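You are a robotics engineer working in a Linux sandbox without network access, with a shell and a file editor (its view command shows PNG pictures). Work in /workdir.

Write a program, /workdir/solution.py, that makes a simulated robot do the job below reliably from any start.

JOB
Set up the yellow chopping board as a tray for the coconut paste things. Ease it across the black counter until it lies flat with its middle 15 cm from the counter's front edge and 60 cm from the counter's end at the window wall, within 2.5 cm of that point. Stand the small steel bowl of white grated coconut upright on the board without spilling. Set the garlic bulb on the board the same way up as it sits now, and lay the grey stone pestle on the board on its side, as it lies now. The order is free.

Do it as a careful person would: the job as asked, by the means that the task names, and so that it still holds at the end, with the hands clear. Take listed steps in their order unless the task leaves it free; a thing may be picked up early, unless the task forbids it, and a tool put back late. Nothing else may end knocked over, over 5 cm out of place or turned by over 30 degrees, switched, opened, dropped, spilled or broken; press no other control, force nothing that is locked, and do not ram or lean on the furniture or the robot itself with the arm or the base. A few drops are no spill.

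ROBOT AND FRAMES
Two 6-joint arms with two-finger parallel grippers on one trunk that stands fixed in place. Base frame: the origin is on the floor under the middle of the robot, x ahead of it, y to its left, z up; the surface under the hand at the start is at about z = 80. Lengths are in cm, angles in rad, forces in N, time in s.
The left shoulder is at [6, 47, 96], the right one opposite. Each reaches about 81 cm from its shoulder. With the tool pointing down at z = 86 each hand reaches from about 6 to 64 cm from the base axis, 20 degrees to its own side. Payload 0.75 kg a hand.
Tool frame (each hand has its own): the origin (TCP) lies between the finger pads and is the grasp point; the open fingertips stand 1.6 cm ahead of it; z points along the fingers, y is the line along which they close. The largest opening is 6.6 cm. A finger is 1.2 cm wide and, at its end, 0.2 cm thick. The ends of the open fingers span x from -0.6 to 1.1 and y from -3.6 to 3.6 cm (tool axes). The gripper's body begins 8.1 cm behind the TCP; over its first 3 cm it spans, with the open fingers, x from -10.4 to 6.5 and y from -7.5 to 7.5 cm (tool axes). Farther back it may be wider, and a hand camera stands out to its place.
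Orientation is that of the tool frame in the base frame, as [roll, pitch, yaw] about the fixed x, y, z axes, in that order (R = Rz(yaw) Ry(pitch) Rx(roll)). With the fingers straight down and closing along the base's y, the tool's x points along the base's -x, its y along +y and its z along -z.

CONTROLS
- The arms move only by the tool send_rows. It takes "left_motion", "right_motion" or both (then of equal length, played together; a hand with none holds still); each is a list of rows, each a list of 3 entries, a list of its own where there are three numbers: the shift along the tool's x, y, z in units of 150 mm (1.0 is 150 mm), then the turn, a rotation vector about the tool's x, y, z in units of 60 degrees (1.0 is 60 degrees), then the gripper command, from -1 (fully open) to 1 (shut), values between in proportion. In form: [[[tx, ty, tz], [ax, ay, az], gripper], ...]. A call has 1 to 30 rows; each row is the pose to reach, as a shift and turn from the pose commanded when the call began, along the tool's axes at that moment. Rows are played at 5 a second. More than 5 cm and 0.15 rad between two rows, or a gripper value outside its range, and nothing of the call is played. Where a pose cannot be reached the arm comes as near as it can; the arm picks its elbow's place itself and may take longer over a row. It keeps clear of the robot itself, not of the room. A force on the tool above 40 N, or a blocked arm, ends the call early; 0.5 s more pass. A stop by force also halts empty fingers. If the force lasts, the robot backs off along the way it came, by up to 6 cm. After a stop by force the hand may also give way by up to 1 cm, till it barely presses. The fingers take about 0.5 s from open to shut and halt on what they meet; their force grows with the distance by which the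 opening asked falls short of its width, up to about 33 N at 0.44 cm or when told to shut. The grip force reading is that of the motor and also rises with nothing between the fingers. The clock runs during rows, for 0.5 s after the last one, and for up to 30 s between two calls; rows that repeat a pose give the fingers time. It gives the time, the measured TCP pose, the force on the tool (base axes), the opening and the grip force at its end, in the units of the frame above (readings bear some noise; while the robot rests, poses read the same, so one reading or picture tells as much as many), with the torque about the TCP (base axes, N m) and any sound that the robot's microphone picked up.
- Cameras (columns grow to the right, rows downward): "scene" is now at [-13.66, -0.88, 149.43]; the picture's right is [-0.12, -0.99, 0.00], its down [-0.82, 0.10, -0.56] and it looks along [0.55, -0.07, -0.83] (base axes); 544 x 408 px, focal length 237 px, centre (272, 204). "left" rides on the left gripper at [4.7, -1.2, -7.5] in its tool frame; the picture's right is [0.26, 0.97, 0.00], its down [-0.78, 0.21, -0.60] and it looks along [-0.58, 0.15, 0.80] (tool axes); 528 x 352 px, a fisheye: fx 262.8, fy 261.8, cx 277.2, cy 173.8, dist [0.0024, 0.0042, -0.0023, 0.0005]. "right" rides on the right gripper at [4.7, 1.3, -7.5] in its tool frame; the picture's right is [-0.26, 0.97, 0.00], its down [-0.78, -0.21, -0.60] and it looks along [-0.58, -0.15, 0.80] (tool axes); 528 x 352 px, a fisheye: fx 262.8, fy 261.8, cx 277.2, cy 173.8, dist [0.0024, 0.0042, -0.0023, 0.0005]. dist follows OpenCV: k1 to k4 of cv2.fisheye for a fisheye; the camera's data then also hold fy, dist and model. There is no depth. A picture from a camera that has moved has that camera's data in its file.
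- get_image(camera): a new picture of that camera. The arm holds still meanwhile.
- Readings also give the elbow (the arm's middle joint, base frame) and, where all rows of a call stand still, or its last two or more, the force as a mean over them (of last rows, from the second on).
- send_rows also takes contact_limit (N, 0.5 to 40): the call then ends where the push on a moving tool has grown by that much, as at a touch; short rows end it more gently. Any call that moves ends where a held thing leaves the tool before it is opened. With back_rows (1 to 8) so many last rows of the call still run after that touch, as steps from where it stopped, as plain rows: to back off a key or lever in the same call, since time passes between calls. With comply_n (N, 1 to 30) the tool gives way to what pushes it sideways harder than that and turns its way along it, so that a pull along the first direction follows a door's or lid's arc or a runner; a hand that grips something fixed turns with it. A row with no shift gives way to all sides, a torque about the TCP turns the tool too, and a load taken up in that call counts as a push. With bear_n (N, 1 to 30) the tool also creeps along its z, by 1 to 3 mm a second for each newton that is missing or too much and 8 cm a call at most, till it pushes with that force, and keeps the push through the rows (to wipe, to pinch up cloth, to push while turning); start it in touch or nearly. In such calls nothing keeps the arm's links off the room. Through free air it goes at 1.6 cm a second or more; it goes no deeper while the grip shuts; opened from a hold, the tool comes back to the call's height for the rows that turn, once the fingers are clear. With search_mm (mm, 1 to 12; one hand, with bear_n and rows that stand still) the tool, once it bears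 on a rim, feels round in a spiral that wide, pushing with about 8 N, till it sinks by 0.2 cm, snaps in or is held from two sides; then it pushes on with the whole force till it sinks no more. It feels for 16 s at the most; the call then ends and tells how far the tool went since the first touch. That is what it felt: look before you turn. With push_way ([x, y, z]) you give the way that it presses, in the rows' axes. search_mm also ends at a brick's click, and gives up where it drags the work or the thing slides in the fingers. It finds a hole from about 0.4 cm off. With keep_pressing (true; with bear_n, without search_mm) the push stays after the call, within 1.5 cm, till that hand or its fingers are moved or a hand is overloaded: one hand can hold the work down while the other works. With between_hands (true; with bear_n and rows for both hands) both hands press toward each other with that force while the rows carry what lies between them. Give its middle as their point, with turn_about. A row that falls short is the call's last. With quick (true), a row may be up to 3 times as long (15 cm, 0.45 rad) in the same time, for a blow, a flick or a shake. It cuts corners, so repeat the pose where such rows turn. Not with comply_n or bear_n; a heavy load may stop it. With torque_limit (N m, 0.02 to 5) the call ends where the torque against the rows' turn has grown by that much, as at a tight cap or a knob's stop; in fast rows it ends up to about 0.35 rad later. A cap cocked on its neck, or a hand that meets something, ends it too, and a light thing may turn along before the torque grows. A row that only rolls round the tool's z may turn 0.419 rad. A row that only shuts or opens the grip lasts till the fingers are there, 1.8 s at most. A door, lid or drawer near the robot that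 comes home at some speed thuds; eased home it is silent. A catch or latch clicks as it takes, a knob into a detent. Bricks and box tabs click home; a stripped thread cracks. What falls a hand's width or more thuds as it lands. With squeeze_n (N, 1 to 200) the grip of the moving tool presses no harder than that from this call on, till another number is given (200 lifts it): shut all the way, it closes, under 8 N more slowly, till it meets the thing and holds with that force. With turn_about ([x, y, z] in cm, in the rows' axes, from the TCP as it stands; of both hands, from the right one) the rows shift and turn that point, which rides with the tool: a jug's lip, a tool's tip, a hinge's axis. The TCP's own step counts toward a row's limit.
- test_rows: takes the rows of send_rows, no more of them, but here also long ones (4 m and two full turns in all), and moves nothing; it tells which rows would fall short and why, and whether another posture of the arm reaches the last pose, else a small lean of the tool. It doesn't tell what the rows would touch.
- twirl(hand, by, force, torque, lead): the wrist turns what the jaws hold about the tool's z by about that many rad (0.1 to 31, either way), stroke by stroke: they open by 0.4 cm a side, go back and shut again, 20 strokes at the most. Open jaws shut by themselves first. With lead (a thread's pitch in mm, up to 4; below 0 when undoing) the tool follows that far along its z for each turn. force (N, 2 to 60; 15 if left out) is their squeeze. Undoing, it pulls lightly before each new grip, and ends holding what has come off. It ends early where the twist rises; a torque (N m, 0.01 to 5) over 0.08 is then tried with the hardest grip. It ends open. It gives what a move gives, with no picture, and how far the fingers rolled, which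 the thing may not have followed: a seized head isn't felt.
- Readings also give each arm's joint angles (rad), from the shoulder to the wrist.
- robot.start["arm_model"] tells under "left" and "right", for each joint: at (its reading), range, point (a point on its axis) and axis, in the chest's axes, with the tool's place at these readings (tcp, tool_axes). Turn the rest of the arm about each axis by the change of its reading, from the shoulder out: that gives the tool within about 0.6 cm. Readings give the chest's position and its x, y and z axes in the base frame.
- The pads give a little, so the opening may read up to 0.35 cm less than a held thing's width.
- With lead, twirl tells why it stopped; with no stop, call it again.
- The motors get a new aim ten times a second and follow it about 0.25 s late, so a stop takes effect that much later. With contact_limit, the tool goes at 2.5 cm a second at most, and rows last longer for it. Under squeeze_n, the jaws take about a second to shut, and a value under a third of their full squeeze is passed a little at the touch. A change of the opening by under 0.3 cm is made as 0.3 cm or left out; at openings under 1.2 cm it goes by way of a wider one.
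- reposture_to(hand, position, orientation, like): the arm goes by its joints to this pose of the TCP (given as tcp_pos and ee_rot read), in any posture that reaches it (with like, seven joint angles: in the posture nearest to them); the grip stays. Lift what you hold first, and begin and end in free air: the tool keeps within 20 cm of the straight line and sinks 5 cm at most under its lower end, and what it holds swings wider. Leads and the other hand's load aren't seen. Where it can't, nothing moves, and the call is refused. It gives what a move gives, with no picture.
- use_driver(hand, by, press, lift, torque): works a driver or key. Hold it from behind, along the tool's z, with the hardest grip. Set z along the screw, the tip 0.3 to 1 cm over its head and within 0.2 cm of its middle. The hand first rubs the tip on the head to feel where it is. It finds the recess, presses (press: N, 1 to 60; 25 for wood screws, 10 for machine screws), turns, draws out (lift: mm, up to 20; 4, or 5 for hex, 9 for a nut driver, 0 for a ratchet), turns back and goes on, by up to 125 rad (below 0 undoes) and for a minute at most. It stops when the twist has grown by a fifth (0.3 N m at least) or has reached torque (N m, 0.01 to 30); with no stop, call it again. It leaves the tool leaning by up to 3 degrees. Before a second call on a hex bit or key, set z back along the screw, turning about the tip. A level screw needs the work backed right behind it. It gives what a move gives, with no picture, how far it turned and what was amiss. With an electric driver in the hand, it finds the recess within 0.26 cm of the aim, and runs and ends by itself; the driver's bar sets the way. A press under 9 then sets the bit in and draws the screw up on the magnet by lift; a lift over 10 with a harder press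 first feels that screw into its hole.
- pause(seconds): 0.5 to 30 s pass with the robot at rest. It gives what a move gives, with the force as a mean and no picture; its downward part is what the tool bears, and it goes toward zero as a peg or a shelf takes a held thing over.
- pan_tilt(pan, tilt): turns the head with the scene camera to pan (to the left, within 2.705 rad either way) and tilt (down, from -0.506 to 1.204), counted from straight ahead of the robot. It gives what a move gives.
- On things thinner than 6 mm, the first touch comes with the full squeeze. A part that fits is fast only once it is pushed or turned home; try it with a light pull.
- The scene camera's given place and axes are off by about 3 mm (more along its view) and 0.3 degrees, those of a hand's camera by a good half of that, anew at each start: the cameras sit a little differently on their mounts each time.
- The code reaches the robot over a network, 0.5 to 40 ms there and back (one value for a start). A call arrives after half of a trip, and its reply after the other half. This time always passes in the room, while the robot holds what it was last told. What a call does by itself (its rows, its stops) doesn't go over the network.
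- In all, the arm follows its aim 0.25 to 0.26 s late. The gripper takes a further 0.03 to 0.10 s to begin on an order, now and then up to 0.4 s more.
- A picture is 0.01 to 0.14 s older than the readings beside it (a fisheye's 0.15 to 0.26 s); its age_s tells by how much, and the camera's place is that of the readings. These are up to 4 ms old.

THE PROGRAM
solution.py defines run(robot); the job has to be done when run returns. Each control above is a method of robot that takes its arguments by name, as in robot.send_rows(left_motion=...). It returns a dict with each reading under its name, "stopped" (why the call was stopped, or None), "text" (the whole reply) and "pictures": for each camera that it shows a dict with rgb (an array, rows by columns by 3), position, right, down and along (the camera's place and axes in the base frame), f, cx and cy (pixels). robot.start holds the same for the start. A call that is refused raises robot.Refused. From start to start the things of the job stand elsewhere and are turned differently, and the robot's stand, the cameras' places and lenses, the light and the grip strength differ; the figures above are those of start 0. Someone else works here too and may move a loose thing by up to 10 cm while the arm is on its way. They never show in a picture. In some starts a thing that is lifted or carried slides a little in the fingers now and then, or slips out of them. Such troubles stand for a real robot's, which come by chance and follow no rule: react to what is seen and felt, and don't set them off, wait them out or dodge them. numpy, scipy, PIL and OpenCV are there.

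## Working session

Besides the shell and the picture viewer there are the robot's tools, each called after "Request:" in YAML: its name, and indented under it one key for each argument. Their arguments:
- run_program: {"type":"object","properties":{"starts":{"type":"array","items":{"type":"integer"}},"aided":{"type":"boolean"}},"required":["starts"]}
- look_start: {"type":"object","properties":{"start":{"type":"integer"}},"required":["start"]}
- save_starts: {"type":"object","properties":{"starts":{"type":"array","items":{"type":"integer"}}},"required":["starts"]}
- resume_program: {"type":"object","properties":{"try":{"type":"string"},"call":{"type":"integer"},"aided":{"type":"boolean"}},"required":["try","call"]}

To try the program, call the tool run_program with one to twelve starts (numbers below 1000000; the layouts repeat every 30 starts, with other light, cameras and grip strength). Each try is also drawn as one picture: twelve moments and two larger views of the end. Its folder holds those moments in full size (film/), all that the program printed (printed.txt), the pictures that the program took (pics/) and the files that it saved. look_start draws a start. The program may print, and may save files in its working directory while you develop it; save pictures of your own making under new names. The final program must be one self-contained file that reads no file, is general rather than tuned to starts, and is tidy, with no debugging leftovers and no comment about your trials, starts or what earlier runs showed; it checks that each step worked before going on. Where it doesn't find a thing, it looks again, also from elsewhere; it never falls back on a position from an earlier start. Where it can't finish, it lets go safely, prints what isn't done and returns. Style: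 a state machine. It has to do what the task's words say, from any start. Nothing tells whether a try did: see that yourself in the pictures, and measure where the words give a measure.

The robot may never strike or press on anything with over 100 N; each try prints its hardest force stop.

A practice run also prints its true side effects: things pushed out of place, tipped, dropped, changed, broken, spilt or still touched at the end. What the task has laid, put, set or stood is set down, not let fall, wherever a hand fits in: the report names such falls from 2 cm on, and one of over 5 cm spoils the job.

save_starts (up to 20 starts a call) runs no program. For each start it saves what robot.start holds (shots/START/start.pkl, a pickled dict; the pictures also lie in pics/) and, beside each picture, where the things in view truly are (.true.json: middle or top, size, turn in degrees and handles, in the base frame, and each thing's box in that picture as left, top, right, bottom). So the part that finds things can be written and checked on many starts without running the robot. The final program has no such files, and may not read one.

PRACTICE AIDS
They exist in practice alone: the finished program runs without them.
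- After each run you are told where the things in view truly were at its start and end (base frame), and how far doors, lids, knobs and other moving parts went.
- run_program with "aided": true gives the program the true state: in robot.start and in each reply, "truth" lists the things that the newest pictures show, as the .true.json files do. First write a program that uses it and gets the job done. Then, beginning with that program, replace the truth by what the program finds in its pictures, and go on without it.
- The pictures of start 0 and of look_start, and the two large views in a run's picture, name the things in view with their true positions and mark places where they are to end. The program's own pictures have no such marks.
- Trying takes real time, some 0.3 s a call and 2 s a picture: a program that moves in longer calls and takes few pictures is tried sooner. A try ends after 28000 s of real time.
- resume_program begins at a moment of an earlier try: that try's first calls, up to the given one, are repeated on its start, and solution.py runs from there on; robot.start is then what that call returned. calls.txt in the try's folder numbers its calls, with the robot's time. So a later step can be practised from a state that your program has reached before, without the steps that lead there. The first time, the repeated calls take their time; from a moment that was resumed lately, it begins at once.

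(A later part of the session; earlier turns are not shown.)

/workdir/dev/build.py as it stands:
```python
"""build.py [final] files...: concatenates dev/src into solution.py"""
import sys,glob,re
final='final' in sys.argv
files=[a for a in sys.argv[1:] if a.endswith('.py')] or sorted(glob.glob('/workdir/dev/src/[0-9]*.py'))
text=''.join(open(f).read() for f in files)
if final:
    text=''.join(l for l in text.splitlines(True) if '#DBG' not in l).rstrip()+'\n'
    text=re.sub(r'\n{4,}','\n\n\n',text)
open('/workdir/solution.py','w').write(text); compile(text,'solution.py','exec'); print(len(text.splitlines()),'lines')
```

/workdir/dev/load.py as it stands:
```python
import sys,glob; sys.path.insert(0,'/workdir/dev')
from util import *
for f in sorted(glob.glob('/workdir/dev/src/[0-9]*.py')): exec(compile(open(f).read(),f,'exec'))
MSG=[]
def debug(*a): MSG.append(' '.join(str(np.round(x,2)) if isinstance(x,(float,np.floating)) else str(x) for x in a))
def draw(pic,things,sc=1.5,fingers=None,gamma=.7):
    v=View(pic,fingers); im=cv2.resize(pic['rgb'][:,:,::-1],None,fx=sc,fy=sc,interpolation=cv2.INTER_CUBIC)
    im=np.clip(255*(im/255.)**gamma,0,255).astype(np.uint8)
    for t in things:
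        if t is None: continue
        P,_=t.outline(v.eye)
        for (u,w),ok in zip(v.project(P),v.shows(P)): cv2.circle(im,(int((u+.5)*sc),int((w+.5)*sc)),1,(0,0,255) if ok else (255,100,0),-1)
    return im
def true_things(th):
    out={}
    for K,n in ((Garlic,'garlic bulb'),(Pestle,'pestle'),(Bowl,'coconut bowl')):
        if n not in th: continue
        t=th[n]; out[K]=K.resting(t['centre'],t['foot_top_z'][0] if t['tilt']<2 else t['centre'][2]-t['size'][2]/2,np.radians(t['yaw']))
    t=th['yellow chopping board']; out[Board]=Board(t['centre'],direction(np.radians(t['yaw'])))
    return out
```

Request:
run_program:
  starts: [103,2,5,10,44,67,71,75]
  aided: true

```text
start 103: the program ran to its end; ended at 150 s after 98 calls; force stops 0; side effects: none; picture: runs/023_start103/film.png
truly, at the start (base frame, cm): yellow chopping board middle [39.3, 1.4, 80.4], turned 0.0 degrees; counter front strip top [38.0, 35.0, 80.0], turned -90.0 degrees; coconut bowl middle [55.9, -39.4, 82.1], turned 53.0 degrees; garlic bulb middle [58.9, 4.8, 82.1], turned -140.0 degrees; pestle middle [32.1, 27.4, 81.9], turned 118.0 degrees; right burner knob middle [65.7, 15.6, 86.8], turned to 0.0 degrees (shut 0.0, open 180.0); serving spoon middle [57.0, 25.0, 81.1], turned 86.0 degrees; green plastic basin middle [73.5, -12.5, 85.6], turned -90.0 degrees; trivet middle [38.0, -54.0, 80.9], turned -90.0 degrees
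truly, at the end (base frame, cm): yellow chopping board middle [39.5, -10.2, 80.4], turned 1.0 degrees; counter front strip top [38.0, 35.0, 80.0], turned -90.0 degrees; coconut bowl middle [38.3, -17.4, 83.0], turned 91.0 degrees; garlic bulb middle [44.3, -6.6, 83.0], turned -156.0 degrees; pestle middle [40.4, 1.7, 82.8], turned -177.0 degrees; trivet middle [38.0, -54.0, 80.9], turned -90.0 degrees; blender speed dial middle [65.7, -51.0, 88.5], turned to 0.0 degrees (shut 0.0, open 120.0); serving spoon middle [57.0, 25.0, 81.1], turned 86.0 degrees; left burner knob middle [65.7, 50.0, 86.8], turned to 0.0 degrees (shut 0.0, open 180.0); grocery cupboard drawer middle [54.3, -45.0, 67.8], slid to 0.0 (shut 0.0, open 59.5); wooden spatula middle [72.4, 48.9, 99.5], turned 39.0 degrees; blender cord middle [64.6, -63.7, 82.4]; small steel bowl middle [72.1, 38.4, 93.3], turned -90.0 degrees; blender jug middle [75.0, -53.5, 105.3], turned -90.0 degrees
truly, parts that move: right burner knob turns from 0 (shut) to 180 (open) degrees: 0 at the start, 0 to 0 on the way, 0 at the end; grocery cupboard drawer slides from 0 (shut) to 595 (open) mm: 0 at the start, 0 to 0 on the way, 0 at the end; blender speed dial turns from 0 (shut) to 120 (open) degrees: 0 at the start, 0 to 0 on the way, 0 at the end; left burner knob turns from 0 (shut) to 180 (open) degrees: 0 at the start, 0 to 0 on the way, 0 at the end; right vessel cupboard door turns from 0 (shut) to 108 (open) degrees: 0 at the start, 0 to 0 on the way, 0 at the end
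The tray is set.

start 2: the program ran to its end; ended at 140 s after 98 calls; force stops 0; side effects: none; picture: runs/023_start2/film.png
truly, at the start (base frame, cm): yellow chopping board middle [37.8, -6.2, 80.4], turned 0.0 degrees; counter front strip top [43.0, 35.0, 80.0], turned -90.0 degrees; coconut bowl middle [49.4, -34.1, 82.1], turned -7.0 degrees; garlic bulb middle [54.4, -10.4, 82.1], turned 159.0 degrees; pestle middle [45.2, 22.1, 81.9], turned -177.0 degrees; trivet middle [39.6, -54.0, 80.9], turned -90.0 degrees; serving spoon middle [58.6, 25.0, 81.1], turned 86.0 degrees; right burner knob middle [70.7, 15.6, 86.8], turned to 0.0 degrees (shut 0.0, open 180.0)
truly, at the end (base frame, cm): yellow chopping board middle [44.9, -9.6, 80.4], turned -2.0 degrees; counter front strip top [43.0, 35.0, 80.0], turned -90.0 degrees; coconut bowl middle [42.1, -16.8, 83.0], turned 0.0 degrees; garlic bulb middle [50.8, -8.8, 83.0], turned 151.0 degrees; pestle middle [44.6, -1.4, 82.8], turned 166.0 degrees; trivet middle [39.6, -54.0, 80.9], turned -90.0 degrees; blender plug middle [60.0, -68.8, 96.0], turned 180.0 degrees; serving spoon middle [58.6, 25.0, 81.1], turned 86.0 degrees; blender speed dial middle [70.7, -51.0, 88.5], turned to 0.0 degrees (shut 0.0, open 120.0); left burner knob middle [70.7, 50.0, 86.8], turned to 0.0 degrees (shut 0.0, open 180.0); grocery cupboard drawer middle [59.3, -45.0, 67.8], slid to 0.0 (shut 0.0, open 59.5)
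truly, parts that move: right burner knob turns from 0 (shut) to 180 (open) degrees: 0 at the start, 0 to 0 on the way, 0 at the end; blender speed dial turns from 0 (shut) to 120 (open) degrees: 0 at the start, 0 to 0 on the way, 0 at the end; grocery cupboard drawer slides from 0 (shut) to 595 (open) mm: 0 at the start, 0 to 0 on the way, 0 at the end; left burner knob turns from 0 (shut) to 180 (open) degrees: 0 at the start, 0 to 0 on the way, 0 at the end
carry: stopped in row 11 (right hand): the held thing left the tool; the commanded pose is now the measured one
The tray is set.

start 5: the program ran to its end; ended at 140 s after 96 calls; force stops 0; side effects: none; picture: runs/023_start5/film.png
truly, at the start (base frame, cm): yellow chopping board middle [33.7, -12.5, 80.4], turned 0.0 degrees; counter front strip top [38.0, 40.0, 80.0], turned -90.0 degrees; coconut bowl middle [55.8, -27.6, 82.1], turned 78.0 degrees; garlic bulb middle [53.1, -11.9, 82.1], turned -180.0 degrees; pestle middle [30.3, 24.3, 81.9], turned 134.0 degrees; trivet middle [35.7, -49.0, 80.9], turned -90.0 degrees; right burner knob middle [65.7, 20.6, 86.8], turned to 0.0 degrees (shut 0.0, open 180.0)
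truly, at the end (base frame, cm): yellow chopping board middle [40.3, -4.8, 80.4], turned 1.0 degrees; counter front strip top [38.0, 40.0, 80.0], turned -90.0 degrees; coconut bowl middle [39.1, -13.1, 83.0], turned 107.0 degrees; garlic bulb middle [47.1, -5.0, 83.0], turned -172.0 degrees; pestle middle [41.1, 3.7, 82.8], turned -179.0 degrees; trivet middle [35.7, -49.0, 80.9], turned -90.0 degrees; blender plug middle [55.0, -63.8, 96.0], turned 180.0 degrees; serving spoon middle [54.7, 30.0, 81.1], turned 86.0 degrees; blender speed dial middle [65.7, -46.0, 88.5], turned to 0.0 degrees (shut 0.0, open 120.0); left burner knob middle [65.7, 55.0, 86.8], turned to 0.0 degrees (shut 0.0, open 180.0); blender cord middle [64.6, -58.7, 82.4]; grocery cupboard drawer middle [54.3, -40.0, 67.8], slid to 0.0 (shut 0.0, open 59.5); small steel bowl middle [72.1, 43.4, 93.3], turned -90.0 degrees; wooden spatula middle [72.4, 53.9, 99.5], turned 39.0 degrees; blender jug middle [75.0, -48.5, 105.3], turned -90.0 degrees
truly, parts that move: right burner knob turns from 0 (shut) to 180 (open) degrees: 0 at the start, 0 to 0 on the way, 0 at the end; left burner knob turns from 0 (shut) to 180 (open) degrees: 0 at the start, 0 to 0 on the way, 0 at the end; blender speed dial turns from 0 (shut) to 120 (open) degrees: 0 at the start, 0 to 0 on the way, 0 at the end; grocery cupboard drawer slides from 0 (shut) to 595 (open) mm: 0 at the start, 0 to 0 on the way, 0 at the end
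The tray is set.

start 10: the program ran to its end; ended at 166 s after 114 calls; force stops 0; side effects: none; picture: runs/023_start10/film.png
truly, at the start (base frame, cm): yellow chopping board middle [39.7, -1.6, 80.4], turned 0.0 degrees; counter front strip top [43.0, 40.0, 80.0], turned -90.0 degrees; coconut bowl middle [35.6, -28.8, 82.1], turned 166.0 degrees; garlic bulb middle [67.7, 10.0, 82.1], turned 61.0 degrees; pestle middle [40.3, 30.2, 81.9], turned -33.0 degrees
truly, at the end (base frame, cm): yellow chopping board middle [44.8, -4.9, 80.4], turned 9.0 degrees; counter front strip top [43.0, 40.0, 80.0], turned -90.0 degrees; coconut bowl middle [44.3, -12.5, 83.0], turned -175.0 degrees; garlic bulb middle [50.7, -3.5, 83.0], turned 61.0 degrees; pestle middle [44.3, 3.2, 82.8], turned -2.0 degrees; trivet middle [41.5, -49.0, 80.9], turned -90.0 degrees; blender plug middle [60.0, -63.8, 96.0], turned -180.0 degrees; serving spoon middle [60.5, 30.0, 81.1], turned 86.0 degrees; blender speed dial middle [70.7, -46.0, 88.5], turned to 0.0 degrees (shut 0.0, open 120.0); left burner knob middle [70.7, 55.0, 86.8], turned to 0.0 degrees (shut 0.0, open 180.0); blender cord middle [69.6, -58.7, 82.4]; grocery cupboard drawer middle [59.3, -40.0, 67.8], slid to 0.0 (shut 0.0, open 59.5)
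truly, parts that move: left burner knob turns from 0 (shut) to 180 (open) degrees: 0 at the start, 0 to 0 on the way, 0 at the end; grocery cupboard drawer slides from 0 (shut) to 595 (open) mm: 0 at the start, 0 to 0 on the way, 0 at the end; blender speed dial turns from 0 (shut) to 120 (open) degrees: 0 at the start, 0 to 0 on the way, 0 at the end; right burner knob turns from 0 (shut) to 180 (open) degrees: 0 at the start, 0 to 0 on the way, 0 at the end
carry: stopped in row 11 (left hand): the held thing left the tool; the commanded pose is now the measured one
The tray is set.

start 44: the program ran to its end; ended at 171 s after 117 calls; force stops 0; side effects: none; picture: runs/023_start44/film.png
truly, at the start (base frame, cm): yellow chopping board middle [37.3, 0.9, 80.4], turned 0.0 degrees; counter front strip top [38.0, 40.0, 80.0], turned -90.0 degrees; coconut bowl middle [54.1, -33.9, 82.1], turned 156.0 degrees; garlic bulb middle [54.1, 1.5, 82.1], turned -159.0 degrees; pestle middle [44.5, 36.3, 81.9], turned -112.0 degrees; serving spoon middle [54.2, 30.0, 81.1], turned 86.0 degrees; right burner knob middle [65.7, 20.6, 86.8], turned to 0.0 degrees (shut 0.0, open 180.0); trivet middle [35.2, -49.0, 80.9], turned -90.0 degrees
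truly, at the end (base frame, cm): yellow chopping board middle [39.3, -5.0, 80.4], turned 0.0 degrees; counter front strip top [38.0, 40.0, 80.0], turned -90.0 degrees; coconut bowl middle [38.8, -13.8, 83.0], turned -175.0 degrees; garlic bulb middle [45.3, -6.5, 83.0], turned -149.0 degrees; pestle middle [40.5, 3.3, 82.8], turned 178.0 degrees; trivet middle [35.2, -49.0, 80.9], turned -90.0 degrees; blender plug middle [55.0, -63.8, 96.0], turned 180.0 degrees; serving spoon middle [54.2, 30.0, 81.1], turned 86.0 degrees; blender speed dial middle [65.7, -46.0, 88.5], turned to 0.0 degrees (shut 0.0, open 120.0); left burner knob middle [65.7, 55.0, 86.8], turned to 0.0 degrees (shut 0.0, open 180.0); blender cord middle [64.6, -58.7, 82.4]; grocery cupboard drawer middle [54.3, -40.0, 67.8], slid to 0.0 (shut 0.0, open 59.5); small steel bowl middle [72.1, 43.4, 93.3], turned -90.0 degrees; wooden spatula middle [72.4, 53.9, 99.5], turned 39.0 degrees; blender jug middle [75.0, -48.5, 105.3], turned -90.0 degrees
truly, parts that move: right burner knob turns from 0 (shut) to 180 (open) degrees: 0 at the start, 0 to 0 on the way, 0 at the end; left burner knob turns from 0 (shut) to 180 (open) degrees: 0 at the start, 0 to 0 on the way, 0 at the end; blender speed dial turns from 0 (shut) to 120 (open) degrees: 0 at the start, 0 to 0 on the way, 0 at the end; grocery cupboard drawer slides from 0 (shut) to 595 (open) mm: 0 at the start, 0 to 0 on the way, 0 at the end
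carry: stopped in row 7 (left hand): the held thing left the tool; the commanded pose is now the measured one
The tray is set.

start 67: the program ran to its end; ended at 144 s after 94 calls; force stops 0; side effects: none; picture: runs/023_start67/film.png
truly, at the start (base frame, cm): yellow chopping board middle [33.8, 3.3, 80.4], turned 0.0 degrees; counter front strip top [38.0, 40.0, 80.0], turned -90.0 degrees; coconut bowl middle [43.6, -31.0, 82.1], turned -103.0 degrees; garlic bulb middle [55.4, 10.4, 82.1], turned 115.0 degrees; pestle middle [35.5, 38.3, 81.9], turned -116.0 degrees; right burner knob middle [65.7, 20.6, 86.8], turned to 0.0 degrees (shut 0.0, open 180.0); serving spoon middle [54.2, 30.0, 81.1], turned 86.0 degrees; trivet middle [35.2, -49.0, 80.9], turned -90.0 degrees; green plastic basin middle [70.7, -7.5, 85.6], turned -90.0 degrees
truly, at the end (base frame, cm): yellow chopping board middle [40.0, -5.6, 80.4], turned -1.0 degrees; counter front strip top [38.0, 40.0, 80.0], turned -90.0 degrees; coconut bowl middle [38.1, -12.1, 83.0], turned -72.0 degrees; garlic bulb middle [45.9, -5.8, 83.0], turned 115.0 degrees; pestle middle [39.4, 3.3, 82.8], turned 178.0 degrees; trivet middle [35.2, -49.0, 80.9], turned -90.0 degrees; blender plug middle [55.0, -63.8, 96.0], turned -180.0 degrees; serving spoon middle [54.2, 30.0, 81.1], turned 86.0 degrees; blender speed dial middle [65.7, -46.0, 88.5], turned to 0.0 degrees (shut 0.0, open 120.0); left burner knob middle [65.7, 55.0, 86.8], turned to 0.0 degrees (shut 0.0, open 180.0); blender cord middle [64.6, -58.7, 82.4]; small steel bowl middle [72.1, 43.4, 93.3], turned -90.0 degrees; grocery cupboard drawer middle [54.3, -40.0, 67.8], slid to 0.0 (shut 0.0, open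 59.5); wooden spatula middle [72.4, 53.9, 99.5], turned 39.0 degrees; blender jug middle [75.0, -48.5, 105.3], turned -90.0 degrees
truly, parts that move: right burner knob turns from 0 (shut) to 180 (open) degrees: 0 at the start, 0 to 0 on the way, 0 at the end; left burner knob turns from 0 (shut) to 180 (open) degrees: 0 at the start, 0 to 0 on the way, 0 at the end; blender speed dial turns from 0 (shut) to 120 (open) degrees: 0 at the start, 0 to 0 on the way, 0 at the end; grocery cupboard drawer slides from 0 (shut) to 595 (open) mm: 0 at the start, 0 to 0 on the way, 0 at the end; right vessel cupboard door turns from 0 (shut) to 108 (open) degrees: 0 at the start, 0 to 0 on the way, 0 at the end
The tray is set.

start 71: the program ran to its end; ended at 141 s after 94 calls; force stops 0; side effects: none; picture: runs/023_start71/film.png
truly, at the start (base frame, cm): yellow chopping board middle [34.8, 2.8, 80.4], turned 0.0 degrees; counter front strip top [38.0, 40.0, 80.0], turned -90.0 degrees; coconut bowl middle [39.1, -30.9, 82.1], turned 7.0 degrees; garlic bulb middle [52.6, -0.4, 82.1], turned -145.0 degrees; pestle middle [42.9, 30.4, 81.9], turned -80.0 degrees; serving spoon middle [52.7, 30.0, 81.1], turned 86.0 degrees; right burner knob middle [65.7, 20.6, 86.8], turned to 0.0 degrees (shut 0.0, open 180.0)
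truly, at the end (base frame, cm): yellow chopping board middle [39.2, -4.7, 80.4], turned 0.0 degrees; counter front strip top [38.0, 40.0, 80.0], turned -90.0 degrees; coconut bowl middle [37.2, -12.2, 83.0], turned 39.0 degrees; garlic bulb middle [45.0, -3.2, 83.0], turned -150.0 degrees; pestle middle [37.6, 4.2, 82.8], turned 3.0 degrees; trivet middle [33.7, -49.0, 80.9], turned -90.0 degrees; blender plug middle [55.0, -63.8, 96.0], turned -180.0 degrees; serving spoon middle [52.7, 30.0, 81.1], turned 86.0 degrees; blender speed dial middle [65.7, -46.0, 88.5], turned to 0.0 degrees (shut 0.0, open 120.0); left burner knob middle [65.7, 55.0, 86.8], turned to 0.0 degrees (shut 0.0, open 180.0); blender cord middle [64.6, -58.7, 82.4]; small steel bowl middle [72.1, 43.4, 93.3], turned -90.0 degrees; grocery cupboard drawer middle [54.3, -40.0, 67.8], slid to 0.0 (shut 0.0, open 59.5); wooden spatula middle [72.4, 53.9, 99.5], turned 39.0 degrees; blender jug middle [75.0, -48.5, 105.3], turned -90.0 degrees
truly, parts that move: right burner knob turns from 0 (shut) to 180 (open) degrees: 0 at the start, 0 to 0 on the way, 0 at the end; left burner knob turns from 0 (shut) to 180 (open) degrees: 0 at the start, 0 to 0 on the way, 0 at the end; grocery cupboard drawer slides from 0 (shut) to 595 (open) mm: 0 at the start, 0 to 0 on the way, 0 at the end; blender speed dial turns from 0 (shut) to 120 (open) degrees: 0 at the start, 0 to 0 on the way, 0 at the end
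The tray is set.

start 75: the program ran to its end; ended at 141 s after 97 calls; force stops 0; side effects: none; picture: runs/023_start75/film.png
truly, at the start (base frame, cm): yellow chopping board middle [33.6, 4.9, 80.4], turned 0.0 degrees; counter front strip top [38.0, 40.0, 80.0], turned -90.0 degrees; coconut bowl middle [35.3, -29.3, 82.1], turned -118.0 degrees; garlic bulb middle [49.2, 5.1, 82.1], turned -129.0 degrees; pestle middle [41.6, 31.2, 81.9], turned -157.0 degrees; right burner knob middle [65.7, 20.6, 86.8], turned to 0.0 degrees (shut 0.0, open 180.0); serving spoon middle [54.7, 30.0, 81.1], turned 86.0 degrees
truly, at the end (base frame, cm): yellow chopping board middle [39.8, -4.8, 80.4], turned 1.0 degrees; counter front strip top [38.0, 40.0, 80.0], turned -90.0 degrees; coconut bowl middle [39.1, -13.5, 83.0], turned -99.0 degrees; garlic bulb middle [46.2, -4.3, 83.0], turned -137.0 degrees; pestle middle [40.7, 4.1, 82.8], turned -179.0 degrees; trivet middle [35.7, -49.0, 80.9], turned -90.0 degrees; blender plug middle [55.0, -63.8, 96.0], turned 180.0 degrees; serving spoon middle [54.7, 30.0, 81.1], turned 86.0 degrees; blender speed dial middle [65.7, -46.0, 88.5], turned to 0.0 degrees (shut 0.0, open 120.0); left burner knob middle [65.7, 55.0, 86.8], turned to 0.0 degrees (shut 0.0, open 180.0); blender cord middle [64.6, -58.7, 82.4]; grocery cupboard drawer middle [54.3, -40.0, 67.8], slid to 0.0 (shut 0.0, open 59.5); small steel bowl middle [72.1, 43.4, 93.3], turned -90.0 degrees; wooden spatula middle [72.4, 53.9, 99.5], turned 39.0 degrees; blender jug middle [75.0, -48.5, 105.3], turned -90.0 degrees
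truly, parts that move: right burner knob turns from 0 (shut) to 180 (open) degrees: 0 at the start, 0 to 0 on the way, 0 at the end; left burner knob turns from 0 (shut) to 180 (open) degrees: 0 at the start, 0 to 0 on the way, 0 at the end; blender speed dial turns from 0 (shut) to 120 (open) degrees: 0 at the start, 0 to 0 on the way, 0 at the end; grocery cupboard drawer slides from 0 (shut) to 595 (open) mm: 0 at the start, 0 to 0 on the way, 0 at the end
The tray is set.
```

```bash
cd /workdir/dev; python summ.py 023; grep -n -A14 -B10 "STOPPED" ../runs/023_start2/notes.txt | cut -c1-230
```

```text
023_start2 GSCP Fmax27 minm g0.94 b0.86 p0.58 | board [-0.1 0.4] y-2 g[5.9 1. ]t0/2 b[-2.5 -7.3]t0/4 p[-0.6 8.2]t0/1
     STOPPED stopped in row 11 (right hand): the held thing left the tool; the comm [ 41.97 -29.48  86.67] 0.26 84.5
     TROUBLE carry stopped in row 11 (right hand): the held thing left the tool; the commanded pose is now the measured one
023_start5 GSCP Fmax36 minm g0.97 b0.83 p0.82 | board [0.3 0.2] y1 g[6.8 -0.3]t0/2 b[-1.3 -8.3]t0/2 p[0.9 8.5]t0/1
023_start10 SGCPP Fmax33 minm g0.79 b0.86 p0.76 | board [-0.2 0.1] y9 g[6. 0.5]t0/1 b[-1.7 -7.4]t0/4 p[0.8 8.1]t36/37
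     STOPPED stopped in row 11 (left hand): the held thing left the tool; the comma [42.32 22.68 85.15] 0.0 124.0
     TROUBLE carry stopped in row 11 (left hand): the held thing left the tool; the commanded pose is now the measured one
023_start44 GSCPP Fmax23 minm g0.97 b0.86 p0.72 | board [-0.7 0. ] y0 g[6. -1.5]t0/2 b[-0.5 -8.8]t0/2 p[1.2 8.3]t18/19
     STOPPED stopped in row 7 (left hand): the held thing left the tool; the comman [44.34 31.28 85.1 ] 0.0 123.6
     TROUBLE carry stopped in row 7 (left hand): the held thing left the tool; the commanded pose is now the measured one
023_start67 GSCP Fmax24 minm g0.94 b0.84 p0.73 | board [0. -0.6] y-1 g[5.9 -0.1]t0/2 b[-1.8 -6.5]t0/3 p[-0.8 8.9]t0/5
023_start71 GSCP Fmax26 minm g0.85 b0.76 p0.87 | board [-0.8 0.3] y0 g[5.8 1.5]t0/1 b[-2. -7.5]t0/1 p[-1.6 8.9]t0/7
023_start75 GSCP Fmax29 minm g0.99 b0.73 p0.82 | board [-0.2 0.2] y1 g[6.4 0.4]t0/2 b[-0.9 -8.7]t0/2 p[1.1 8.9]t0/1
023_start103 SGCP Fmax26 minm g0.73 b0.48 p0.66 | board [-0.5 -0.2] y1 g[4.9 3.5]t0/3 b[-1.3 -7.2]t0/3 p[1.1 11.9]t0/3
97-PIC 18 right coconut bowl yell[44.9, -9.6, 80.4]y-2t0 garl[50.8, -8.8, 83.0]y151t0 pest[45.2, 22.1, 81.9]y-177t0 coco[48.8, -33.8, 82.1]y0t0
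98-inspect coconut bowl [ 48.43 -33.8   84.16] d [-0.63  0.32  0.  ] ax [-0.    0.01  1.  ] m 0.93 local [0.76 4.83 0.06]
99-move right [ 44.05 -35.88  86.53] err [ 0.07 -0.05  0.19] bias [-0.39  2.15  0.55] w 0.34 F [-2.4, -0.8, -11.3] 80.9
100-STATE carry
101-PIC 19 right coconut bowl yell[44.9, -9.6, 80.4]y-2t0 garl[50.8, -8.8, 83.0]y151t0 pest[45.2, 22.1, 81.9]y-177t0 coco[48.9, -33.8, 85.3]y0t0
102-inspect coconut bowl [ 48.54 -33.88  87.38] d [ 0.05 -0.02 -0.04] ax [-0.  0.  1.] m 0.93 local [0.73 4.87 0.06]
103-PIC 20 scene scene yell[44.9, -9.6, 80.4]y-2t0 garl[50.8, -8.8, 83.0]y151t0 pest[45.2, 22.1, 81.9]y-177t0 coco[48.9, -33.8, 85.3]y0t0
104-board (array([44.6 , -9.78, 80.9 ]), np.float64(-2.022319701306364), np.float64(0.9950049245585043))
105-cand pestle [([44.5, 22.0], 0.71, 0.93), ([45.2, 21.8], 0.94, 0.93), ([57.7, 29.9], 0.28, 0.61), ([57.5, 30.6], 0.32, 0.61), ([49.9, 22.0], 0.54, 0.54), ([50.4, 22.0], 0.45, 0.54), ([78.6, -50.3], 0.02, 0.47), ([77.8, -50.0], 
106-cand garlic bulb [([50.8, -9.0], 0.91, 0.99), ([58.6, 35.5], 0.73, 0.64), ([58.9, 32.8], 0.53, 0.6), ([73.4, -50.5], 0.6, 0.5)]
107:STOPPED stopped in row 11 (right hand): the held thing left the tool; the comm [ 41.97 -29.48  86.67] 0.26 84.5
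108-PIC 21 right stop yell[44.9, -9.6, 80.4]y-2t0 garl[50.8, -8.8, 83.0]y151t0 pest[45.2, 22.1, 81.9]y-177t0 coco[46.2, -26.3, 84.4]y16t2
109-TROUBLE carry stopped in row 11 (right hand): the held thing left the tool; the commanded pose is now the measured one
110-STATE recover
111-STATE carry
112-PIC 22 right coconut bowl yell[44.9, -9.6, 80.4]y-2t0 garl[50.8, -8.8, 83.0]y151t0 pest[45.2, 22.1, 81.9]y-177t0 coco[46.2, -26.3, 84.4]y16t2
113-inspect coconut bowl [ 45.81 -26.21  86.62] d [ 0.03  0.28 -0.76] ax [0.02 0.03 1.  ] m 1.0 local [0.99 4.89 0.79]
114-PIC 23 scene scene yell[44.9, -9.6, 80.4]y-2t0 garl[50.8, -8.8, 83.0]y151t0 pest[45.2, 22.1, 81.9]y-177t0 coco[46.2, -26.3, 84.4]y16t2
115-board (array([44.62, -9.71, 80.9 ]), np.float64(-1.809138599177308), np.float64(0.9043842981938713))
116-cand pestle [([44.8, 22.0], 0.69, 0.93), ([45.2, 21.8], 0.95, 0.93), ([57.7, 29.9], 0.28, 0.61), ([57.5, 30.7], 0.33, 0.61), ([49.9, 22.0], 0.56, 0.54), ([50.4, 22.0], 0.46, 0.54), ([75.1, -44.7], 0.26, 0.41), ([75.1, -44.9], 
117-cand garlic bulb [([50.8, -9.0], 0.89, 0.99), ([58.6, 35.5], 0.73, 0.64), ([58.9, 32.8], 0.53, 0.6), ([75.2, -47.0], 0.0, 0.5)]
118-move right [ 39.21 -21.66  87.25] err [0.24 0.16 0.83] bias [  1.59 -10.45  -0.96] w 0.26 F [-12.3, -11.6, -2.9] 88.8
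119-PIC 24 right coconut bowl yell[44.9, -9.6, 80.4]y-2t0 garl[50.8, -8.8, 83.0]y151t0 pest[45.2, 22.1, 81.9]y-177t0 coco[43.0, -17.5, 85.9]y27t2
120-inspect coconut bowl [ 42.57 -17.43  88.28] d [-0.02  0.11  0.15] ax [0.01 0.03 1.  ] m 0.96 local [1.09 4.97 0.65]
121-PIC 25 scene scene yell[44.9, -9.6, 80.4]y-2t0 garl[50.8, -8.8, 83.0]y151t0 pest[45.2, 22.1, 81.9]y-177t0 coco[43.0, -17.5, 85.9]y27t2
```

```bash
cd /workdir/dev; grep -n "inspect coconut\|STATE" ../runs/023_start103/notes.txt | cut -c1-200 | sed -n 10,40p; python build.py final; grep -n -i "dbg\|debug\|truth\|inject\|pickle\|open(" ../solution.py; awk 'length>100' ../solution.py | wc -l; python -m pyflakes ../solution.py 2>&1 | head
```

```text
67:STATE set_down
76:STATE survey
84:STATE choose
86:STATE approach
89:inspect coconut bowl [ 55.45 -38.89  84.23] d [-0.22  0.16  0.03] ax [ 0.02 -0.07  1.  ] m 0.93 local [0.02 5.09 7.09]
92:inspect coconut bowl [ 55.52 -39.38  84.17] d [ 0.07 -0.49 -0.06] ax [ 0.01 -0.06  1.  ] m 0.84 local [-0.51  5.36  4.08]
95:inspect coconut bowl [ 55.68 -39.74  84.18] d [ 0.23 -0.86 -0.05] ax [ 0.04 -0.06  1.  ] m 0.78 local [-0.4   5.36  0.23]
97:STATE take
100:inspect coconut bowl [ 55.92 -39.42  84.28] d [0.24 0.33 0.1 ] ax [ 0.02 -0.06  1.  ] m 0.84 local [0.34 5.15 0.32]
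102:STATE carry
104:inspect coconut bowl [ 55.97 -39.42  87.94] d [-0.04 -0.04  0.51] ax [0.03 0.12 0.99] m 0.48 local [ 0.3   5.17 -0.12]
111:inspect coconut bowl [ 37.79 -17.9   87.23] d [ 0.08  0.1  -0.05] ax [ 0.03 -0.04  1.  ] m 0.77 local [0.36 5.25 0.46]
116:STATE set_down
121:inspect coconut bowl [ 38.17 -17.96  85.31] d [0.31 0.02 0.21] ax [ 0.   -0.05  1.  ] m 0.89 local [0.26 5.19 0.2 ]
124:inspect coconut bowl [ 37.7  -17.42  85.37] d [-0.16  0.56  0.27] ax [ 0.04 -0.06  1.  ] m 0.98 local [1.02 5.02 6.1 ]
125:STATE survey
133:STATE choose
135:STATE approach
146:STATE take
151:STATE carry
165:STATE set_down
174:STATE survey
182:STATE choose
183:STATE finish
1109 lines
0
python3.13: No module named pyflakes
```

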